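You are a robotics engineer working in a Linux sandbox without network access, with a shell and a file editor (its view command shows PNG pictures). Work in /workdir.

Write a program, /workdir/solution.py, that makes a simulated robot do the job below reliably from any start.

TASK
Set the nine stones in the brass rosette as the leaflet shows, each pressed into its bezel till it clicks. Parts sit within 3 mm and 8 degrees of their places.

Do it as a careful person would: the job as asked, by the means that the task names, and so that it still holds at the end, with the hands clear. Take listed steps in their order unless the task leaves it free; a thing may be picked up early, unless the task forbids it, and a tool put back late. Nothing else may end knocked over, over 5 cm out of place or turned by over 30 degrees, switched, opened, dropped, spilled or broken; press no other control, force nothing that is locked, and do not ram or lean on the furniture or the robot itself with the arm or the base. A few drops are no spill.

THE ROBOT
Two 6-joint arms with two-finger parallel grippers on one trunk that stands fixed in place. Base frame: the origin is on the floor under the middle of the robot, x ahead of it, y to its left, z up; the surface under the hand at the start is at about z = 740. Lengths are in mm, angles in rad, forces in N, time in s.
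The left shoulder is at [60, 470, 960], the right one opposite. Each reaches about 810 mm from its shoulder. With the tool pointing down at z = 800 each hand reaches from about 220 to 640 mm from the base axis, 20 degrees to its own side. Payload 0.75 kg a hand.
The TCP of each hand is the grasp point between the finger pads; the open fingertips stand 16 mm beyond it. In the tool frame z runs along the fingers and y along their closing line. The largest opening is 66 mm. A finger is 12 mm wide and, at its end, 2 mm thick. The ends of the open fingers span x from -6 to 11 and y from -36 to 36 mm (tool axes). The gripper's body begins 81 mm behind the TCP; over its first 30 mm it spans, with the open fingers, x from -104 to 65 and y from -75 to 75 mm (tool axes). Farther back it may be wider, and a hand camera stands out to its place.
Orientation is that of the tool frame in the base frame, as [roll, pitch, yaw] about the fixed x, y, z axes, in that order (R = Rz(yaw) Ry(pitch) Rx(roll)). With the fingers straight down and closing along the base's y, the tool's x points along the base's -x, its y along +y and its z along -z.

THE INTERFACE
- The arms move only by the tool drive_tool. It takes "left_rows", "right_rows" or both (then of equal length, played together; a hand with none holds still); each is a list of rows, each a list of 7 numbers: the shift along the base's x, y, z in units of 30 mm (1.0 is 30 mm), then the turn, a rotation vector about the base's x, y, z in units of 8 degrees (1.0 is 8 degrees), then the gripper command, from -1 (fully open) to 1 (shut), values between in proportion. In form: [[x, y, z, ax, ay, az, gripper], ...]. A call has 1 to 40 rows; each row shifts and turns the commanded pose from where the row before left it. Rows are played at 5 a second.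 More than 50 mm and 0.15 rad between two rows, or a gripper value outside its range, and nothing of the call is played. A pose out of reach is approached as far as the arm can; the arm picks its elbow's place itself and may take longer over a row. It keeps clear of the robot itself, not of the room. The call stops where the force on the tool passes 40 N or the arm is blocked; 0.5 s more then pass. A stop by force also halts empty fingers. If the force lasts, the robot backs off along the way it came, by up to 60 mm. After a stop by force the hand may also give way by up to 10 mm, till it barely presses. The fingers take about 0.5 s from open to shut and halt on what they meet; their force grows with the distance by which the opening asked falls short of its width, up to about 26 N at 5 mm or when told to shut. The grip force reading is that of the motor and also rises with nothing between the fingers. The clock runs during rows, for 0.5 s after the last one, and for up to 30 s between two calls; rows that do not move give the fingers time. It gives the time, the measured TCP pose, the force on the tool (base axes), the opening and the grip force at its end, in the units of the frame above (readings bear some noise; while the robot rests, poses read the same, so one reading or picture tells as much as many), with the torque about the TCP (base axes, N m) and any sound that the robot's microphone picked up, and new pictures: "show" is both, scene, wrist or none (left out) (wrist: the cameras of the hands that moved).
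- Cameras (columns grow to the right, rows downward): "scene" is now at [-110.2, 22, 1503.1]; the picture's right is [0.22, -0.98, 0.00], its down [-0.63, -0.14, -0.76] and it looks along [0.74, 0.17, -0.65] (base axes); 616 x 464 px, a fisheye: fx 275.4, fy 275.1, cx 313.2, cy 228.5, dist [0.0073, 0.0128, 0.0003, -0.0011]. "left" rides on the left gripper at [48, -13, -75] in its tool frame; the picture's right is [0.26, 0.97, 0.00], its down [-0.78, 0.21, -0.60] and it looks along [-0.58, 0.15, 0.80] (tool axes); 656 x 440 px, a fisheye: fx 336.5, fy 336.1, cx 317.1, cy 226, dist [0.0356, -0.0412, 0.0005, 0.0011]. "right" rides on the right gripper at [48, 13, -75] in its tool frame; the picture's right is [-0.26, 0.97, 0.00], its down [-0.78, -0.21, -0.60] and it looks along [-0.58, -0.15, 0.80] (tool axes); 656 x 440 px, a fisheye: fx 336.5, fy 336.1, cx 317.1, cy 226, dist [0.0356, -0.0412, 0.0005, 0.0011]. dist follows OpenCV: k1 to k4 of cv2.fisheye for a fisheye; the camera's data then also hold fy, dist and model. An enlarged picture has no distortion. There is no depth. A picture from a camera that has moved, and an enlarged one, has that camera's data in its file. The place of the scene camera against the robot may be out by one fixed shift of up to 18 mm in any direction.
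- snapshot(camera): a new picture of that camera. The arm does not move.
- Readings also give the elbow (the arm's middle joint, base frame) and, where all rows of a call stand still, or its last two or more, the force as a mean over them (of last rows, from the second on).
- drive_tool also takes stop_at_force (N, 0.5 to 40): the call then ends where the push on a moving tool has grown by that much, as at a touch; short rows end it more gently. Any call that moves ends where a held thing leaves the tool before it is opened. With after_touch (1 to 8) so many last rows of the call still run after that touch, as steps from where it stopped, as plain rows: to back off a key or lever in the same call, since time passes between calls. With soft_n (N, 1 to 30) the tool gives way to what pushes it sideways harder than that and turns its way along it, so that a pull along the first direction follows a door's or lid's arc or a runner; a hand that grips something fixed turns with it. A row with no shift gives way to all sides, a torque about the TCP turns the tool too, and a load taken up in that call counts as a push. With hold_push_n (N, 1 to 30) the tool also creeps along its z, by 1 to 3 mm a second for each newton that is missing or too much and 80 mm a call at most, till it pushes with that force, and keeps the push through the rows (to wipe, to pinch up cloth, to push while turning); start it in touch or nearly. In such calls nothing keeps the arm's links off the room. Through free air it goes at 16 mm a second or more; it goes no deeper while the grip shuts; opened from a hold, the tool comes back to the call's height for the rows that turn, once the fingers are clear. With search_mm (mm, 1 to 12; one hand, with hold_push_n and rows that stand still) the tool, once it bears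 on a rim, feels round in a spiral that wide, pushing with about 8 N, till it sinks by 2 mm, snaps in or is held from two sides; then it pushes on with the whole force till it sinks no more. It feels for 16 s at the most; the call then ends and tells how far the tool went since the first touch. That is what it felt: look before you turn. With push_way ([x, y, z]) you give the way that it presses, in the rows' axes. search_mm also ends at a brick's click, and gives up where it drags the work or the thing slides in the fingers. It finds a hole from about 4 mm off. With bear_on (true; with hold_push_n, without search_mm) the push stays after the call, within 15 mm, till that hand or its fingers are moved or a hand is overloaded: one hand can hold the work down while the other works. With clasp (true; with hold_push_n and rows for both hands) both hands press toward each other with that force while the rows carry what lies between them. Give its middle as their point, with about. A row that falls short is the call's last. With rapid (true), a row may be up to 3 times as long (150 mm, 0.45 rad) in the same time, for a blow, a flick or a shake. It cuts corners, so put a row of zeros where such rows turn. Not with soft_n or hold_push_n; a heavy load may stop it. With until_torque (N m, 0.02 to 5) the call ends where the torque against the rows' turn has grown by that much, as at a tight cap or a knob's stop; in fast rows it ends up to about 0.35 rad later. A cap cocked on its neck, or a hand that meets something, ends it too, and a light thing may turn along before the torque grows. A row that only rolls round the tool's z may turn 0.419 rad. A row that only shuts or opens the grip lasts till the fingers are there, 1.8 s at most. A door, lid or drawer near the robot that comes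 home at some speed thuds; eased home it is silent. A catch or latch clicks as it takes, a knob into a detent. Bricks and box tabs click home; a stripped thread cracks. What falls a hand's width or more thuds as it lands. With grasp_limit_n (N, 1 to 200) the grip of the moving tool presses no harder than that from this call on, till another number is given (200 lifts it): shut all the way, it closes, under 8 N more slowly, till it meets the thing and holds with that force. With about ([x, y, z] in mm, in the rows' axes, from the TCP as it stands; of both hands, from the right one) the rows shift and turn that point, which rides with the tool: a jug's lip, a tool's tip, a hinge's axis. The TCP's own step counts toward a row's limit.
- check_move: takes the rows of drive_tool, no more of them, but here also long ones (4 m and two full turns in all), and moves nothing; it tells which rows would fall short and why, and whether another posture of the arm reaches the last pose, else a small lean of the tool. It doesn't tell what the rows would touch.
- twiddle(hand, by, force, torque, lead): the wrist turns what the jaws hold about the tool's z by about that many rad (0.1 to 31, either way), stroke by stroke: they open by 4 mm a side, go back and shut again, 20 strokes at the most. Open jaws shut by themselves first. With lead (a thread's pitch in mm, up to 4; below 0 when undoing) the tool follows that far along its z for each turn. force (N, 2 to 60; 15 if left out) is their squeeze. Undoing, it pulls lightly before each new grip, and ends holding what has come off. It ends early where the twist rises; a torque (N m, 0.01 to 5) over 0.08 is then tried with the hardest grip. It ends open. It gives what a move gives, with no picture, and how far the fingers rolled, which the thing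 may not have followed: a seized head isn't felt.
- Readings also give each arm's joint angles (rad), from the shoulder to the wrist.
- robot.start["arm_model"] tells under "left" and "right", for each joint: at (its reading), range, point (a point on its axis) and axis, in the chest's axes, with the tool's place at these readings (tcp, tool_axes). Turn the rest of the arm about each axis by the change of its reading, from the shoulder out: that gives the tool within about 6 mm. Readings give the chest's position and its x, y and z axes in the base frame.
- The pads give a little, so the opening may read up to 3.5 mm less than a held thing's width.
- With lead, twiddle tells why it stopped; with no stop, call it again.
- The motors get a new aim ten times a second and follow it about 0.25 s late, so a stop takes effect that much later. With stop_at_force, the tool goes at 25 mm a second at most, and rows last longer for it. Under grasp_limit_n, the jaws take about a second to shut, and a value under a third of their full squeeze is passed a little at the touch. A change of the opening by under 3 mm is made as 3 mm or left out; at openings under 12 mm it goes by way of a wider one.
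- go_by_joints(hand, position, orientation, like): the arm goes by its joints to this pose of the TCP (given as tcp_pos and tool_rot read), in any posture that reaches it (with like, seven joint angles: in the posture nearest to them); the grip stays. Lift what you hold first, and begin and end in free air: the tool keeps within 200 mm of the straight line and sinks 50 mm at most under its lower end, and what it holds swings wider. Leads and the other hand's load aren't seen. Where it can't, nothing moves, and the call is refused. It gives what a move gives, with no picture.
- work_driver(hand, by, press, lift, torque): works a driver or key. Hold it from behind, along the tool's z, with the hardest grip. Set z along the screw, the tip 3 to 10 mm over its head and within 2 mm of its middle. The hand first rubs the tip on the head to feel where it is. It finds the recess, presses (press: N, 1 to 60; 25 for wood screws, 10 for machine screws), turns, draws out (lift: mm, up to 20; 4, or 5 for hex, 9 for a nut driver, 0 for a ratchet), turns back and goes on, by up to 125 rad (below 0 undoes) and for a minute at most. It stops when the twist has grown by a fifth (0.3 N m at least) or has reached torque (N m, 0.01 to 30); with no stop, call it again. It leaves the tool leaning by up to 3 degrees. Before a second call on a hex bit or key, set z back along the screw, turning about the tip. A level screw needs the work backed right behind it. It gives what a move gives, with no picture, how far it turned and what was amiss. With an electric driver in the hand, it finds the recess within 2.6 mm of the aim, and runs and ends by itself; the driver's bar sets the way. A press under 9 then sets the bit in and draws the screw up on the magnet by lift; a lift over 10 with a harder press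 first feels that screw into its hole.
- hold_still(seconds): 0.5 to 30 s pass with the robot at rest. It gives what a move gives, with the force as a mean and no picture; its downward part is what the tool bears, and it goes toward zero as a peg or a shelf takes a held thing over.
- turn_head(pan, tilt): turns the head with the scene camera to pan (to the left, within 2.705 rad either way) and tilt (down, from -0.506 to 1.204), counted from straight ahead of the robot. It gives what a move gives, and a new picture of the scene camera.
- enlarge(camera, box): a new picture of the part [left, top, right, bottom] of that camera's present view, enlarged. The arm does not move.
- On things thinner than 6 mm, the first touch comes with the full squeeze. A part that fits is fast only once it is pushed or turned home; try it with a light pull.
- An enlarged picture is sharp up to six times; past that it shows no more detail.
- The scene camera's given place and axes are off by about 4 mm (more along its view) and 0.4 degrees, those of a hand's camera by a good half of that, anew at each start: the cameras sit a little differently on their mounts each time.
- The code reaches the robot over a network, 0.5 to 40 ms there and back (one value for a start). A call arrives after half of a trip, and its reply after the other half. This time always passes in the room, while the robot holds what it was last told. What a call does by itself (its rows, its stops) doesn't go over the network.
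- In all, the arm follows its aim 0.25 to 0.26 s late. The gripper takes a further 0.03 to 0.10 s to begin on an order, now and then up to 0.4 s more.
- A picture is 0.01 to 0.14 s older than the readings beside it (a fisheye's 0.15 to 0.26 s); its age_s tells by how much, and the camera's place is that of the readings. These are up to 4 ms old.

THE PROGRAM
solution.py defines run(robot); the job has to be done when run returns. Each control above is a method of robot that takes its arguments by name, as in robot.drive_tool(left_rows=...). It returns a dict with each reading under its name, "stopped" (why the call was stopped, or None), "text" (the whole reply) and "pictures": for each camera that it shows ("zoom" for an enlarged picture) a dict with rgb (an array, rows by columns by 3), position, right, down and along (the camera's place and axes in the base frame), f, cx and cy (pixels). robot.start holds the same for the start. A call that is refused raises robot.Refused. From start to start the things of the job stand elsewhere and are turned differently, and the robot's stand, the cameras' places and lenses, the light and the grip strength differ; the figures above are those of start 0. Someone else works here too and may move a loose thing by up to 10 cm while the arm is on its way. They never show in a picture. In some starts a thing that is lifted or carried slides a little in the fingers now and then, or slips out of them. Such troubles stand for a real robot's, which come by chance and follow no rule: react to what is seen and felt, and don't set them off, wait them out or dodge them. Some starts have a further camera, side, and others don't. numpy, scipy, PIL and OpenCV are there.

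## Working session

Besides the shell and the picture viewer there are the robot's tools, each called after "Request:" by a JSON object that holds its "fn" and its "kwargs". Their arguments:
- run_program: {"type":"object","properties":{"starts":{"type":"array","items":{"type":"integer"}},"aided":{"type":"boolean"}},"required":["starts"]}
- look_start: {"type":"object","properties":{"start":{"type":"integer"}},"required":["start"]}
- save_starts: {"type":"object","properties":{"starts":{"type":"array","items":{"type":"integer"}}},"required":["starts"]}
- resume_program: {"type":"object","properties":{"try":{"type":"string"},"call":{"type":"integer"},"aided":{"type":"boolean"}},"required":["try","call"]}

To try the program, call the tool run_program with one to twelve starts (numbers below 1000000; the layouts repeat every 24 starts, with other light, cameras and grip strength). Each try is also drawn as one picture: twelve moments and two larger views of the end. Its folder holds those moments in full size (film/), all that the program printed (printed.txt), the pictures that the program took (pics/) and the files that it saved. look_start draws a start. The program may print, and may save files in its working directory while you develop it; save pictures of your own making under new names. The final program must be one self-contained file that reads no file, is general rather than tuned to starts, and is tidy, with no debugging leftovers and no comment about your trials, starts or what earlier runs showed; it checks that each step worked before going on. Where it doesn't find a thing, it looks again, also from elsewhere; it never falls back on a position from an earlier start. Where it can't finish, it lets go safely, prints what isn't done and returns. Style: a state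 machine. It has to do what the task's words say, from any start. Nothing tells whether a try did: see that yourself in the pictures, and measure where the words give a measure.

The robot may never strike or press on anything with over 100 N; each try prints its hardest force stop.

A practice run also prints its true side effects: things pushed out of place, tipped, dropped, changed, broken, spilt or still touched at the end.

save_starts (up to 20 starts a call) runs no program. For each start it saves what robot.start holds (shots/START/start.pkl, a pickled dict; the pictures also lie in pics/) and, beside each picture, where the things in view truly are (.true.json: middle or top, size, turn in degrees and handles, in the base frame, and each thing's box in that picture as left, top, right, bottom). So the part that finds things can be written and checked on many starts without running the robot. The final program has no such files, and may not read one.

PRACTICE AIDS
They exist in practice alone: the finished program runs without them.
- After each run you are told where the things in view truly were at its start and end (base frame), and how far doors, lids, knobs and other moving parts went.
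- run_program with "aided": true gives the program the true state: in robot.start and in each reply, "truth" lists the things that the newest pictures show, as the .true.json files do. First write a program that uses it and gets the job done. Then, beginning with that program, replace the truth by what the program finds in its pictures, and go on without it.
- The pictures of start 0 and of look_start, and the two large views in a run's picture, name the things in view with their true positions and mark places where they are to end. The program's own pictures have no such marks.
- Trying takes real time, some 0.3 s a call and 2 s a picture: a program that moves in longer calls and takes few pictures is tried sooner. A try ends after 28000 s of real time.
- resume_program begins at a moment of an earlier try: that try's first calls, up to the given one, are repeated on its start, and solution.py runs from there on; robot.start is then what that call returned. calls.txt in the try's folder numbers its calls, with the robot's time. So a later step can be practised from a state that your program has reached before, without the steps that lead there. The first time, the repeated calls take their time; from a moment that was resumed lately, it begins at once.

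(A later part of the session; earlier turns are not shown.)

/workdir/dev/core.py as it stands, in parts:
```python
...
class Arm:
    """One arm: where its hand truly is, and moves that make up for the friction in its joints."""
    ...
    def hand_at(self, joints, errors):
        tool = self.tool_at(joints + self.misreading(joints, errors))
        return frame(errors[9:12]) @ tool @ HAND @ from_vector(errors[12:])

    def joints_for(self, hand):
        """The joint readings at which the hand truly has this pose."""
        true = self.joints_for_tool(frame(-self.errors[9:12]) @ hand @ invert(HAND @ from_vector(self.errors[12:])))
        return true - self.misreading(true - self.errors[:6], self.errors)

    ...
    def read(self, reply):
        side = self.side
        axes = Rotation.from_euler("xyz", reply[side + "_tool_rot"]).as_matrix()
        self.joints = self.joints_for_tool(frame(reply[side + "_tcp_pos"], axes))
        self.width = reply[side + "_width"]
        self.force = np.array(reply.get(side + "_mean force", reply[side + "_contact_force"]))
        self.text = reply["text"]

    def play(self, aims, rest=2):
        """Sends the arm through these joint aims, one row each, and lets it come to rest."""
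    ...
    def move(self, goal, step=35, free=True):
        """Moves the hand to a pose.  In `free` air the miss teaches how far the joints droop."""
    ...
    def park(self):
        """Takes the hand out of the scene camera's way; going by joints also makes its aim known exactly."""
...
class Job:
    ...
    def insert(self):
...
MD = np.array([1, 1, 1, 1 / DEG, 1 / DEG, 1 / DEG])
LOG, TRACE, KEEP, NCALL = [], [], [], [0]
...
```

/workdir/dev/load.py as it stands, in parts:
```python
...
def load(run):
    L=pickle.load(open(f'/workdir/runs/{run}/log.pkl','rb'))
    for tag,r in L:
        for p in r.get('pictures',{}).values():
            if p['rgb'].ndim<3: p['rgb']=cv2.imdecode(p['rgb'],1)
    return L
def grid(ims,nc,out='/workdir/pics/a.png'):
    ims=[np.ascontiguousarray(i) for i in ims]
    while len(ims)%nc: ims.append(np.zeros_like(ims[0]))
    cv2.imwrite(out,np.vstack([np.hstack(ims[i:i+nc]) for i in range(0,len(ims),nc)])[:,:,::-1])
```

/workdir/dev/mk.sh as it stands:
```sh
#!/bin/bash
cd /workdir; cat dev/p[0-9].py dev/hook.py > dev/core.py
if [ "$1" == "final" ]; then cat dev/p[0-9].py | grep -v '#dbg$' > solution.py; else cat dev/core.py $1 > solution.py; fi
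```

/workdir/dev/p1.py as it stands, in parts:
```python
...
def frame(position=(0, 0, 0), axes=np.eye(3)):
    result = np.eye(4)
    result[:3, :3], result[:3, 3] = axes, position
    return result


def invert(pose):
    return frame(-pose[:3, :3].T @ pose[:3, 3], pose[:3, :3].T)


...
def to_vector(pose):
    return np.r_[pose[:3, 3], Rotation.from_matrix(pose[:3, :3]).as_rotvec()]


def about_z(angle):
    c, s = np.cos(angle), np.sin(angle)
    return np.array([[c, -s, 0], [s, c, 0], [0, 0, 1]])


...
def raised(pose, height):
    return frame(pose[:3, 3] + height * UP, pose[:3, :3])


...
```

```bash
cd /workdir; cat > dev/tr.py <<'E'
import sys,pickle,numpy as np
np.set_printoptions(precision=1,suppress=True,linewidth=200,formatter={'float':lambda x:'%6.1f'%x})
D=pickle.load(open(f'/workdir/runs/{sys.argv[1]}/log.pkl','rb')); T=D['trace']
for a,b in zip(T,T[1:]):
    if int(sys.argv[2])<=b['call']<=int(sys.argv[3]): print(b['call'],'daim',(b['aim']-a['aim'])*1e3,'dq',(b['q']-a['q'])*1e3,'aim-q',(b['aim']-b['q'])*1e3)
E
python3 dev/tr.py 009_start0 115 141
```

```text
115 daim [  -5.4   28.4  -14.6   -2.8  -21.7   14.8] dq [  -1.1   25.4   -8.8   -7.3  -22.2   19.1] aim-q [  -4.2   -4.5  -19.2    1.4   -0.3   -2.2]
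116 daim [   5.7    3.0   -5.8   12.5   20.5  -12.3] dq [   0.2    4.5   -7.4    8.7   14.9   -5.0] aim-q [   1.3   -6.0  -17.6    5.2    5.4   -9.5]
118 daim [  -6.1    8.3   20.8    0.8  -29.8   15.4] dq [  -1.7    6.5    9.6    3.6  -22.9    0.4] aim-q [  -3.1   -4.1   -6.4    2.4   -1.5    5.5]
119 daim [   5.6    1.9  -20.7  -10.8   13.2   11.0] dq [  -0.1    0.2   -2.4   -4.7    1.0   10.4] aim-q [   2.6   -2.4  -24.7   -3.7   10.7    6.1]
120 daim [   0.8    1.7   -2.3    9.9    2.1    0.0] dq [  -0.3    1.1   -4.1    5.0    4.4    2.5] aim-q [   3.7   -1.9  -22.8    1.1    8.4    3.6]
121 daim [   1.0    0.6   17.8  -11.1  -12.3    0.0] dq [   2.0    6.0   -0.9   -5.0    0.7   -0.3] aim-q [   2.8   -7.3   -4.1   -5.0   -4.6    3.9]
122 daim [  -5.9  -39.5    2.7    9.9   -3.0    0.0] dq [  -0.1   -9.0    5.8    2.2  -10.5    2.7] aim-q [  -3.1  -37.8   -7.2    2.6    3.0    1.2]
124 daim [   8.0   43.6  -31.8  -19.3   34.5    0.0] dq [   5.1   18.3  -28.8  -15.1   35.5    1.8] aim-q [  -0.2  -12.4  -10.2   -1.5    2.0   -0.6]
125 daim [  -7.1  -42.6   29.0   11.8  -21.0    0.0] dq [  -2.9   -8.2   11.2   10.2  -12.8   -1.0] aim-q [  -4.4  -46.9    7.6    0.1   -6.1    0.4]
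126 daim [   5.8   -0.4    1.8  -14.3   11.8    0.0] dq [  -0.5   -1.0    0.3   -4.6    6.3   -2.7] aim-q [   2.0  -46.3    9.1   -9.7   -0.6    3.1]
127 daim [   1.4   34.6    1.5   -1.8  -14.4    7.4] dq [   1.0    3.3    2.2   -6.4   -6.2    5.1] aim-q [   2.4  -15.0    8.4   -5.1   -8.8    5.4]
128 daim [   0.4  -36.7  -16.7   12.6   11.8    0.0] dq [   2.0   -7.6   -4.5    6.6    4.1    8.1] aim-q [   0.7  -44.2   -3.9    0.9   -1.1   -2.7]
130 daim [ -10.4   42.9   -3.7    5.7    6.3   -4.5] dq [  -7.8    7.1   -3.6    3.7    6.5   -1.5] aim-q [  -1.9   -8.4   -3.9    2.9   -1.3   -5.8]
131 daim [   7.4    1.7    0.0    1.9    0.0   -7.2] dq [   4.7    2.7    0.5    0.9   -0.1   -8.9] aim-q [   0.8   -9.4   -4.4    3.8   -1.3   -4.1]
132 daim [  -7.2  -35.0   -0.0    1.0    0.0    0.0] dq [  -3.5   -4.5    0.8    3.7    1.6   -2.6] aim-q [  -2.9  -39.9   -5.3    1.1   -2.8   -1.4]
133 daim [   6.2   37.6   -1.4  -10.7  -10.2    5.7] dq [   3.4    8.4   -0.1   -6.4   -7.0    5.5] aim-q [  -0.1  -10.7   -6.5   -3.2   -6.1   -1.3]
134 daim [  -7.2  -38.9   -1.2   11.7   15.2    0.0] dq [  -2.4  -10.6   -0.2    6.9   14.9   -1.4] aim-q [  -4.9  -39.0   -7.5    1.7   -5.8    0.1]
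136 daim [  -1.1   36.7   21.1    0.7  -28.2  -13.5] dq [  -1.8    7.0   14.0    2.8  -35.7   -8.1] aim-q [  -4.3   -9.3   -0.4   -0.4    1.7   -5.3]
137 daim [   5.6  -38.3  -24.9  -10.1   27.5    0.0] dq [   2.1   -9.3  -18.8   -6.3   34.3   -6.7] aim-q [  -0.8  -38.4   -6.5   -4.2   -5.1    1.3]
138 daim [  -6.5   38.9   25.9   12.2  -26.8    3.9] dq [  -4.0   10.9   10.8   10.4  -22.1    4.5] aim-q [  -3.3  -10.4    8.6   -2.5   -9.9    0.8]
139 daim [   7.4  -40.0  -16.9  -14.2   15.3    0.0] dq [   4.2  -12.5   -0.7  -11.1   10.8    0.2] aim-q [  -0.1  -37.9   -7.7   -5.7   -5.5    0.6]
140 daim [  -6.8   40.5    0.0   12.8  -15.6    0.0] dq [  -6.5    6.4    0.7    7.5  -22.9    0.5] aim-q [  -0.4   -3.8   -8.4   -0.3    1.8    0.0]
```

```bash
cd /workdir; cat > dev/e1.py <<'E'

def experiment(robot):
    a = Arm(robot, 'left'); a.park()
    H = frame([420, 135, 800], about_z(-0.75)); a.move(raised(H, 30)); a.move(H)
    def step(d, tag, rest=2):
        a.play([a.aim + d], rest=rest); TRACE[-1]['tag'] = tag
    for i in range(5): a.play([], rest=3); TRACE[-1]['tag'] = 'still'
    for i in range(5): step(np.zeros(6) + 1e-6 * (-1) ** i, 'zero')
    S = np.array([1, 4, 2, 1.5, 1.5, 1.5]) / 1000
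    for sg, n in ((1, 14), (-1, 22), (1, 22), (-1, 5), (1, 5), (-1, 5)):
        for i in range(n): step(sg * S, 'all%d' % sg)
    for j in (0, 1, 2, 4):
        for sg, n in ((1, 10), (-1, 14)):
            for i in range(n): step(sg * S * (np.arange(6) == j), 'j%d' % j)
    for k in range(8):
        base = a.joints_for(H); rs = np.random.RandomState(k)
        a.play([base + rs.randn(6) * 0.03]); TRACE[-1]['tag'] = 'away'
        a.play([base, base]); TRACE[-1]['tag'] = 'back'
        amp = np.array([4, 24, 12, 6, 7, 4]) / 1000
        a.play([base + amp * (-1) ** i * (1 - i / 8) for i in range(9) for _ in range(1 + k % 2)]); TRACE[-1]['tag'] = 'dither'
E
dev/mk.sh dev/e1.py
```

```text
(no output)
```

Request:
{"fn": "run_program", "kwargs": {"starts": [0]}}

```text
start 0: the program ran to its end; ended at 259 s after 206 calls; force stops 0; side effects: none; picture: runs/010_start0/film.png
truly, at the start (base frame, mm): turquoise drop stone middle [378.0, -89.0, 748.0], turned -37.0 degrees; carnelian square stone middle [335.0, 108.0, 749.0], turned 18.0 degrees; lapis oval stone middle [510.0, -261.0, 749.0], turned 2.0 degrees; citrine triangle stone middle [434.0, 354.0, 749.0], turned 7.0 degrees; jade oblong stone middle [462.0, 173.0, 749.0], turned -63.0 degrees; rose quartz marquise stone middle [460.0, -131.0, 749.0], turned 110.0 degrees; onyx hexagon stone middle [635.0, 203.0, 749.0], turned 42.0 degrees; amethyst trapeze stone middle [642.0, -170.0, 748.0], turned 26.0 degrees; glass eye cabochon middle [470.0, 259.0, 749.0], turned 70.0 degrees; brass rosette middle [520.0, 40.0, 745.0], turned -90.0 degrees
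truly, at the end (base frame, mm): turquoise drop stone middle [378.0, -89.0, 748.0], turned -37.0 degrees; carnelian square stone middle [335.0, 108.0, 749.0], turned 18.0 degrees; lapis oval stone middle [510.0, -261.0, 749.0], turned 2.0 degrees; citrine triangle stone middle [434.0, 354.0, 749.0], turned 7.0 degrees; jade oblong stone middle [462.0, 173.0, 749.0], turned -63.0 degrees; rose quartz marquise stone middle [460.0, -131.0, 749.0], turned 110.0 degrees; onyx hexagon stone middle [635.0, 203.0, 749.0], turned 42.0 degrees; amethyst trapeze stone middle [642.0, -170.0, 748.0], turned 26.0 degrees; glass eye cabochon middle [470.0, 259.0, 749.0], turned 70.0 degrees; brass rosette middle [520.0, 40.0, 745.0], turned -90.0 degrees; wall charm leaflet middle [808.0, 71.0, 873.0], turned -89.0 degrees
```

```bash
cd /workdir; cat > dev/plot.py <<'E'
import cv2,numpy as np
COL=[(200,0,0),(0,150,0),(0,0,220),(0,150,200),(180,0,180),(120,120,0)]
def panel(series,title='',w=480,h=300,dots=True):
    im=np.full((h,w,3),255,'u1'); X=np.concatenate([s[0] for s in series]); Y=np.concatenate([s[1] for s in series])
    x0,x1,y0,y1=X.min(),X.max()+1e-9,Y.min(),Y.max()+1e-9
    f=lambda x,y:np.c_[40+(x-x0)/(x1-x0)*(w-50),h-20-(y-y0)/(y1-y0)*(h-40)]
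    for t in np.linspace(y0,y1,5): p=f(np.array([x0]),np.array([t]))[0].astype(int); cv2.line(im,(40,p[1]),(w,p[1]),(225,225,225)); cv2.putText(im,'%.3g'%t,(0,p[1]+4),0,.38,(0,0,0))
    for t in np.linspace(x0,x1,5): p=f(np.array([t]),np.array([y0]))[0].astype(int); cv2.putText(im,'%.3g'%t,(p[0]-20,h-5),0,.38,(0,0,0))
    for k,s in enumerate(series):
        P=np.int32(f(np.asarray(s[0],float),np.asarray(s[1],float)))
        if len(s)<3: cv2.polylines(im,[P],False,COL[k%6],1,cv2.LINE_AA)
        if dots:
            for p in P: cv2.circle(im,tuple(p),2,COL[k%6],-1)
    cv2.putText(im,title,(50,14),0,.5,(0,0,0)); return im
E
python3 - <<'E'
import sys,pickle,numpy as np; sys.path.insert(0,'dev')
from plot import *; from load import grid
np.set_printoptions(precision=1,suppress=True,linewidth=200,formatter={'float':lambda x:'%6.1f'%x})
T=[t for t in pickle.load(open('runs/010_start0/log.pkl','rb'))['trace'] if 'tag' in t]
A=np.array([t['aim'] for t in T])*1e3; Q=np.array([t['q'] for t in T])*1e3; tag=np.array([t['tag'] for t in T])
print((A-Q)[:10]); n=np.argmax(tag=='away')
grid([panel([(np.arange(n),A[:n,j]-A[0,j]),(np.arange(n),Q[:n,j]-A[0,j])],'j%d'%j,w=760,h=300) for j in range(6)],2)
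for k in('back','dither'): print(k); print((A-Q)[tag==k])
E
```

```text
[[   2.2   -9.7    9.6   -2.6  -10.9   -1.6]
 [   2.2   -9.7    9.6   -2.6  -10.9   -1.6]
 [   2.2   -9.7    9.6   -2.6  -10.9   -1.6]
 [   2.2   -9.7    9.6   -2.6  -10.9   -1.6]
 [   2.2   -9.7    9.6   -2.6  -10.9   -1.6]
 [   2.2   -9.7    9.6   -2.6  -10.9   -1.6]
 [   2.2   -9.7    9.6   -2.6  -10.9   -1.6]
 [   2.2   -9.9    9.6   -2.6  -10.7   -1.6]
 [   2.2   -9.9    9.6   -2.6  -10.7   -1.6]
 [   2.2   -9.9    9.6   -2.6  -10.7   -1.6]]
back
[[   2.6  -29.0  -19.7   -0.5   -2.3   -0.6]
 [   3.3  -12.5  -13.6   -1.8   12.0    2.7]
 [   0.7  -21.1   -7.3    1.9    4.4    0.4]
 [   4.9  -21.8   -9.0    4.3    8.9    5.4]
 [  -1.6  -21.3   -0.7    4.0    0.0   -7.9]
 [  -1.8  -19.2  -26.4    1.7    5.6   -4.0]
 [  -1.5  -30.4  -12.3    3.9    5.7   -6.8]
 [   0.1  -21.1  -20.6    1.9   13.7   -0.2]]
dither
[[   1.9  -23.8   -9.7    1.9   -1.5    1.6]
 [  -3.7  -20.8  -11.8    1.7    4.6   -5.9]
 [   1.0  -19.4   -7.4    0.7    0.9    1.3]
 [  -0.8  -21.3  -12.2    0.7   -1.5   -0.5]
 [  -0.5  -19.7   -8.0    0.4    3.7   -4.0]
 [   1.8  -15.9  -13.8   -0.5    3.7   -0.3]
 [   1.6  -22.7  -17.6    2.1    7.3    5.2]
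 [   0.5  -15.8  -13.2   -0.6    7.0    1.4]]
```

View /workdir/pics/a.png

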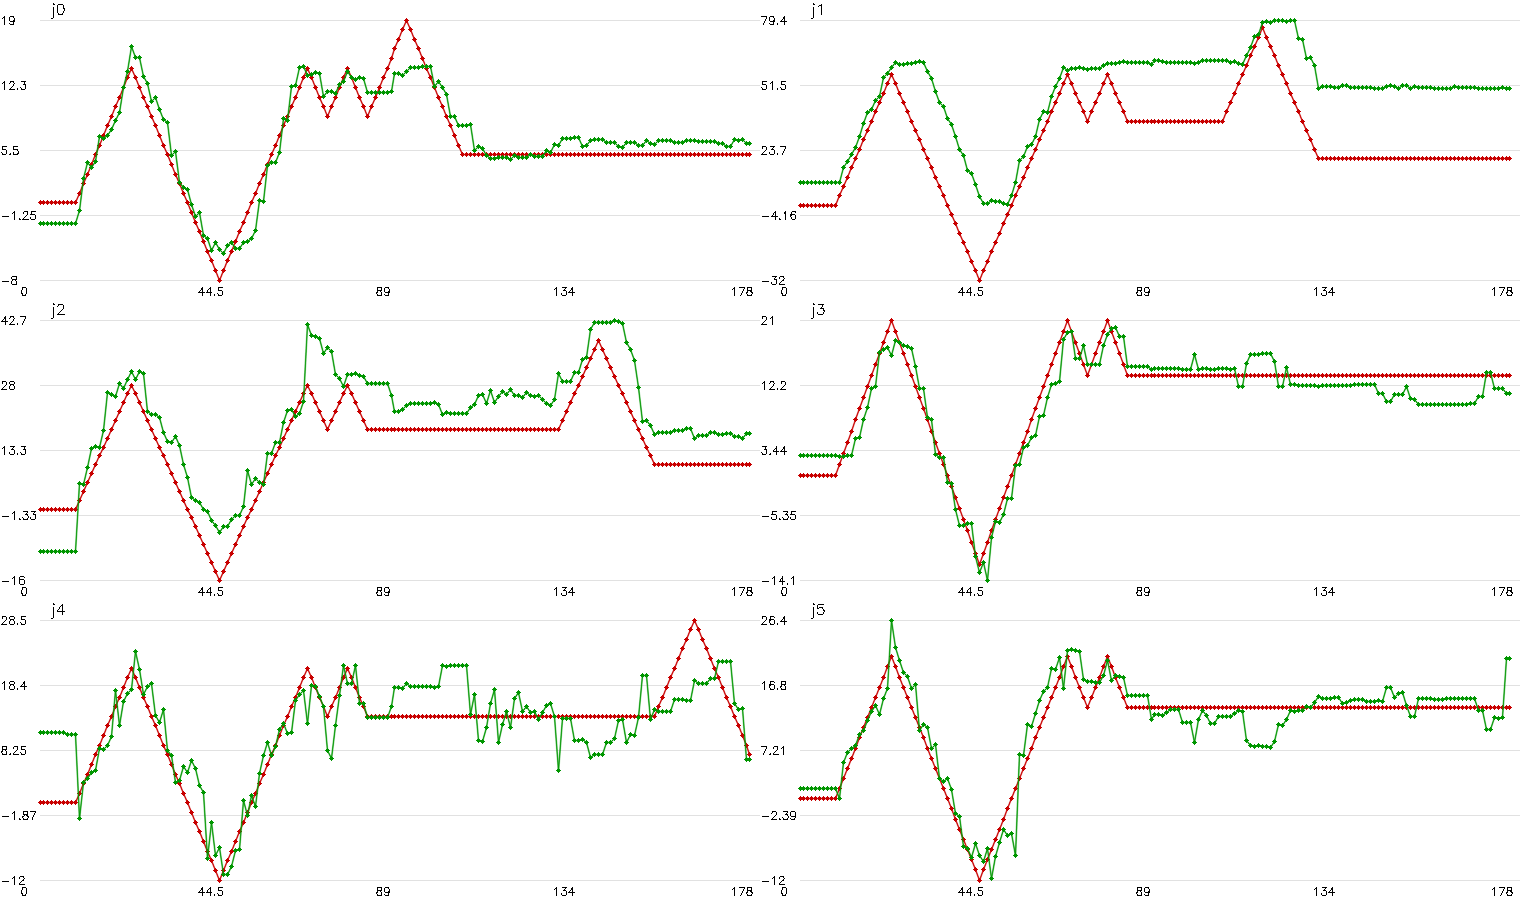

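```bash
cd /workdir; cat > dev/e1.py <<'E'

def experiment(robot):
    a = Arm(robot, 'left'); a.park()
    H = frame([420, 135, 860], about_z(-0.75)); out = []
    for size, n, kw in ((0.002, 30, {}), (0.008, 30, {}), (0.025, 20, {}), (0.08, 10, {}), (0.25, 4, {}), (1, 1, {}), (0.25, 1, {}), (0.06, 1, {}), (1, 1, dict(stop_at_force=20)), (3, 1, {})):
        a.park(); a.move(raised(H, 30)); a.move(H); P = []
        for i in range(12):
            r = robot.drive_tool(left_rows=[[0, 0, -size / 30, 0, 0, 0, -1]] * n + [[0, 0, 0, 0, 0, 0, -1]] * 2, **kw); a.read(r)
            P.append(to_vector(invert(H) @ a.hand) * MD)
        P = np.array(P); print(size, n, kw, 'step', np.diff(P, axis=0).mean(0)[:3], 'sd', np.diff(P, axis=0).std(0)); out.append(P)
    pickle.dump(out, open('e.pkl', 'wb'))
E
dev/mk.sh dev/e1.py
```

```text
(no output)
```

Request:
{"fn": "run_program", "kwargs": {"starts": [0]}}

```text
start 0: the program ran to its end; ended at 421 s after 150 calls; force stops 0; side effects: none; picture: runs/011_start0/film.png
truly, at the start (base frame, mm): turquoise drop stone middle [378.0, -89.0, 748.0], turned -37.0 degrees; carnelian square stone middle [335.0, 108.0, 749.0], turned 18.0 degrees; lapis oval stone middle [510.0, -261.0, 749.0], turned 2.0 degrees; citrine triangle stone middle [434.0, 354.0, 749.0], turned 7.0 degrees; jade oblong stone middle [462.0, 173.0, 749.0], turned -63.0 degrees; rose quartz marquise stone middle [460.0, -131.0, 749.0], turned 110.0 degrees; onyx hexagon stone middle [635.0, 203.0, 749.0], turned 42.0 degrees; amethyst trapeze stone middle [642.0, -170.0, 748.0], turned 26.0 degrees; glass eye cabochon middle [470.0, 259.0, 749.0], turned 70.0 degrees; brass rosette middle [520.0, 40.0, 745.0], turned -90.0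 degrees
truly, at the end (base frame, mm): turquoise drop stone middle [378.0, -89.0, 748.0], turned -37.0 degrees; carnelian square stone middle [335.0, 108.0, 749.0], turned 18.0 degrees; lapis oval stone middle [510.0, -261.0, 749.0], turned 2.0 degrees; citrine triangle stone middle [434.0, 354.0, 749.0], turned 7.0 degrees; jade oblong stone middle [462.0, 173.0, 749.0], turned -63.0 degrees; rose quartz marquise stone middle [460.0, -131.0, 749.0], turned 110.0 degrees; onyx hexagon stone middle [635.0, 203.0, 749.0], turned 42.0 degrees; amethyst trapeze stone middle [642.0, -170.0, 748.0], turned 26.0 degrees; glass eye cabochon middle [470.0, 259.0, 749.0], turned 70.0 degrees; brass rosette middle [520.0, 40.0, 745.0], turned -90.0 degrees; wall charm leaflet middle [808.0, 71.0, 873.0], turned -89.0 degrees
0.002 30 {} step [-0.01  0.   -0.02] sd [0.03 0.03 0.04 0.   0.   0.  ]
0.008 30 {} step [-0.01 -0.01 -0.02] sd [0.02 0.02 0.04 0.   0.   0.  ]
0.025 20 {} step [-0.   -0.   -0.01] sd [0.01 0.   0.03 0.   0.03 0.  ]
0.08 10 {} step [ 0.1   0.   -1.02] sd [0.36 0.08 0.62 0.06 0.11 0.04]
0.25 4 {} step [-0.11 -0.01 -0.8 ] sd [0.63 0.13 0.75 0.   0.12 0.03]
1 1 {} step [-0.1  -0.12 -0.93] sd [0.31 0.34 0.66 0.02 0.11 0.04]
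0.25 1 {} step [-0.17 -0.03 -0.4 ] sd [0.41 0.11 0.63 0.   0.06 0.05]
0.06 1 {} step [-0.03  0.01 -0.22] sd [0.15 0.1  0.46 0.   0.07 0.  ]
1 1 {'stop_at_force': 20} step [-0.11 -0.03 -0.93] sd [0.4  0.11 0.61 0.   0.11 0.  ]
3 1 {} step [-0.05  0.05 -3.05] sd [0.74 0.18 0.8  0.02 0.16 0.05]
```

```bash
cd /workdir; cat > dev/sim.py <<'E'
import sys; sys.path.insert(0,'dev')
from core import *
class R: start={h+k:v for h in('left','right') for k,v in {'_tool_rot':[3.14,0,3.14],'_tcp_pos':[300,-100,1000],'_width':66,'_contact_force':[0,0,0]}.items()}|{'text':''}
a=Arm(R,'left'); rs=np.random.RandomState(0)
def jac(r,z=755):
    H=frame([60+r,470,z]); q=a.joints_for(H); return np.array([to_vector(invert(H)@a.hand_at(q+1e-5*e,a.errors))/1e-5 for e in np.eye(6)]).T
for r in (430,495,560):
    J=jac(r); Ji=np.linalg.inv(J); print(r,'mrad/mm x',Ji[:,0]*1e3,'z',Ji[:,2]*1e3,'| mm/mrad x',J[0]/1e3,'z',J[2]/1e3)
J=jac(495,860); Ji=np.linalg.inv(J); F=np.array([1.8,13,6,2,3.5,2])/1e3
def play(q,aim,s):
    u=aim+Ji[:,:3]@rs.randn(3)*s; return np.clip(q,u-F,u+F)
for s in(.35,.5,.65):
  for size,n in((.08,10),(1,1),(.25,1),(3,1)):
    D=[]
    for k in range(100):
        aim=-F*np.sign(Ji[:,2]); q=np.zeros(6); P=[]
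        for i in range(12):
            for _ in range(n): aim=aim-Ji[:,2]*size; q=play(q,aim,s)
            P.append(J@q*MD)
        D.append(np.diff(P,axis=0))
    print(s,size,n,np.concatenate(D).std(0))
P=pickle.load(open('runs/011_start0/e.pkl','rb'))
for k in(3,5,6,9): print((P[k]-P[k][0])[:,[0,1,2,4]].T)
E
python3 dev/sim.py
```

```text
430 mrad/mm x [-0.    2.38 -4.73  0.    2.35  0.  ] z [-0.   -2.25 -0.12  0.    2.37  0.  ] | mm/mrad x [-0.   -0.21 -0.42  0.   -0.22  0.  ] z [-0.   -0.43 -0.21  0.    0.   -0.  ]
495 mrad/mm x [-0.    2.91 -5.81  0.    2.9   0.  ] z [-0.   -1.94 -0.13  0.    2.07  0.  ] | mm/mrad x [-0.   -0.21 -0.38  0.   -0.22  0.  ] z [ 0.   -0.49 -0.25  0.    0.    0.  ]
560 mrad/mm x [-0.    4.48 -9.   -0.    4.51  0.  ] z [-0.   -1.69 -0.17 -0.    1.86  0.  ] | mm/mrad x [-0.   -0.21 -0.32  0.   -0.22  0.  ] z [-0.   -0.56 -0.28  0.    0.   -0.  ]
0.35 0.08 10 [0.34 0.06 0.53 0.   0.08 0.  ]
0.35 1 1 [0.35 0.02 0.53 0.   0.08 0.  ]
0.35 0.25 1 [0.23 0.02 0.39 0.   0.06 0.  ]
0.35 3 1 [0.44 0.01 0.52 0.   0.05 0.  ]
0.5 0.08 10 [0.43 0.24 0.66 0.   0.1  0.01]
0.5 1 1 [0.49 0.08 0.74 0.   0.12 0.  ]
0.5 0.25 1 [0.31 0.09 0.49 0.   0.07 0.  ]
0.5 3 1 [0.58 0.08 0.75 0.   0.09 0.  ]
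0.65 0.08 10 [0.6  0.43 0.81 0.   0.12 0.01]
0.65 1 1 [0.55 0.19 0.86 0.   0.14 0.01]
0.65 0.25 1 [0.42 0.2  0.64 0.   0.09 0.01]
0.65 3 1 [0.7  0.22 1.   0.   0.14 0.01]
[[  0.    -0.1    0.11   0.57   1.46   1.51   1.39   1.24   1.27   1.67   1.5    1.05]
 [  0.     0.04  -0.04  -0.05  -0.08  -0.15  -0.11   0.04  -0.04  -0.12  -0.01   0.  ]
 [  0.    -0.49  -1.39  -1.6   -2.41  -4.21  -5.31  -6.21  -7.4   -7.41  -9.2  -11.2 ]
 [  0.     0.11   0.11   0.    -0.17  -0.11  -0.17  -0.11  -0.    -0.17  -0.06   0.06]]
[[  0.    -0.07  -0.43  -0.47  -0.72  -0.74  -0.46  -0.12  -0.99  -0.99  -1.07  -1.11]
 [  0.    -0.07  -1.19  -1.26  -1.32  -1.19  -1.2   -1.36  -1.18  -1.18  -1.39  -1.32]
 [  0.    -1.2   -3.29  -4.    -5.19  -6.49  -6.79  -6.9   -8.79  -8.79  -9.79 -10.2 ]
 [  0.    -0.     0.11   0.     0.11   0.23   0.23   0.     0.11   0.11   0.11   0.  ]]
[[ 0.   -1.02 -1.16 -2.06 -2.06 -2.06 -2.06 -1.6  -1.6  -1.6  -1.88 -1.88]
 [ 0.    0.04  0.04 -0.35 -0.35 -0.35 -0.35 -0.36 -0.37 -0.37 -0.36 -0.36]
 [ 0.   -1.59 -2.09 -3.89 -3.99 -3.99 -3.99 -3.99 -4.19 -4.19 -4.39 -4.39]
 [ 0.    0.11  0.11  0.23  0.23  0.23  0.23  0.11  0.11  0.11  0.11  0.11]]
[[  0.     0.08  -0.91  -0.11  -1.62  -1.49  -1.35  -0.82  -1.41  -1.71  -0.55  -0.53]
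 [  0.     0.35   0.25  -0.     0.12  -0.03  -0.03   0.02   0.18   0.27   0.59   0.59]
 [  0.    -2.6   -6.1   -9.61 -12.1  -14.2  -17.3  -20.91 -24.4  -28.98 -30.5  -33.5 ]
 [  0.     0.    -0.    -0.11  -0.    -0.    -0.    -0.11  -0.     0.34   0.    -0.06]]
```

```bash
cd /workdir; ls; ls dev runs; wc -l dev/p*.py; cat dev/mk.sh; cat dev/hook.py
```

```text
dev
pics
runs
shots
solution.py
start0
dev:
cal.py
col.py
core.py
e1.py
fits1.pkl
fits2.pkl
g0.py
hook.py
lib0.py
load.py
m1.py
m2.py
mk.sh
mont.py
ortho.py
p1.py
p2.py
p3.py
p4.py
p5.py
p6.py
plot.py
s1.py
sim.py
t1.py
t2.py
t3.py
t4.py
t5.py
tr.py

runs:
002_start1
003_start0
004_start0
005_start0
006_start6
007_start0
008_start0
008_start1
008_start10
008_start11
008_start2
008_start3
008_start4
008_start5
008_start6
008_start7
008_start8
008_start9
009_start0
010_start0
011_start0
  272 dev/p1.py
  328 dev/p2.py
  218 dev/p3.py
   91 dev/p4.py
  159 dev/p5.py
  282 dev/p6.py
   14 dev/plot.py
 1364 total
#!/bin/bash
cd /workdir; cat dev/p[0-9].py dev/hook.py > dev/core.py
if [ "$1" == "final" ]; then cat dev/p[0-9].py | grep -v '#dbg$' > solution.py; else cat dev/core.py $1 > solution.py; fi

import pickle, time, traceback
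np.set_printoptions(precision=2, suppress=True, linewidth=200)
MD = np.array([1, 1, 1, 1 / DEG, 1 / DEG, 1 / DEG])
LOG, TRACE, KEEP, NCALL = [], [], [], [0]
OUT = []
def dbg(*a, level=1):
    OUT.append('%d %s' % (NCALL[0], ' '.join('%.2f' % v if isinstance(v, float) else str(v) for v in a)))
def trace(arm):
    TRACE.append(dict(call=NCALL[0], side=arm.side, aim=arm.aim.copy(), q=arm.joints.copy(), goal=getattr(arm, 'goal', None), heading=arm.heading.copy(), force=arm.force, width=arm.width, opening=arm.opening, errors=arm.errors.copy()))
def keep(kind, view, **kw):
    KEEP.append(dict(kind=kind, call=getattr(view, 'call', NCALL[0]), camera=view.camera.copy(), **kw))
class Rec:
    def __init__(s, robot): s._r = robot; s.start = robot.start; s.Refused = robot.Refused; LOG.append(('start', {}, s._strip(robot.start)))
    def _strip(s, r): return {k: ({c: {a: b for a, b in p.items() if a != 'rgb'} for c, p in v.items()} if k == 'pictures' else v) for k, v in r.items()}
    def __getattr__(s, name):
        def f(**kw):
            r = getattr(s._r, name)(**kw); NCALL[0] += 1; LOG.append((name, kw, s._strip(r)))
            extra = [l for l in r.get('text', '').split('\n') if l and not l.startswith(('clock', 'left_', 'right_', 'chest', 'head', 'left joints', 'right joints', 'truth'))]
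            if extra and name != 'enlarge': dbg('TEXT', str(extra)[:300])
            return r
        return f
_main = globals().get('run')
def run(robot):
    t0 = time.process_time()
    try: (globals().get('experiment') or _main)(Rec(robot))
    except Exception: print(traceback.format_exc()[-900:]); dbg(traceback.format_exc())
    finally:
        dbg('cpu', time.process_time() - t0)
        pickle.dump(dict(log=LOG, trace=TRACE, keep=KEEP), open('log.pkl', 'wb')); open('dbg.txt', 'w').write('\n'.join(OUT) + '\n')
```

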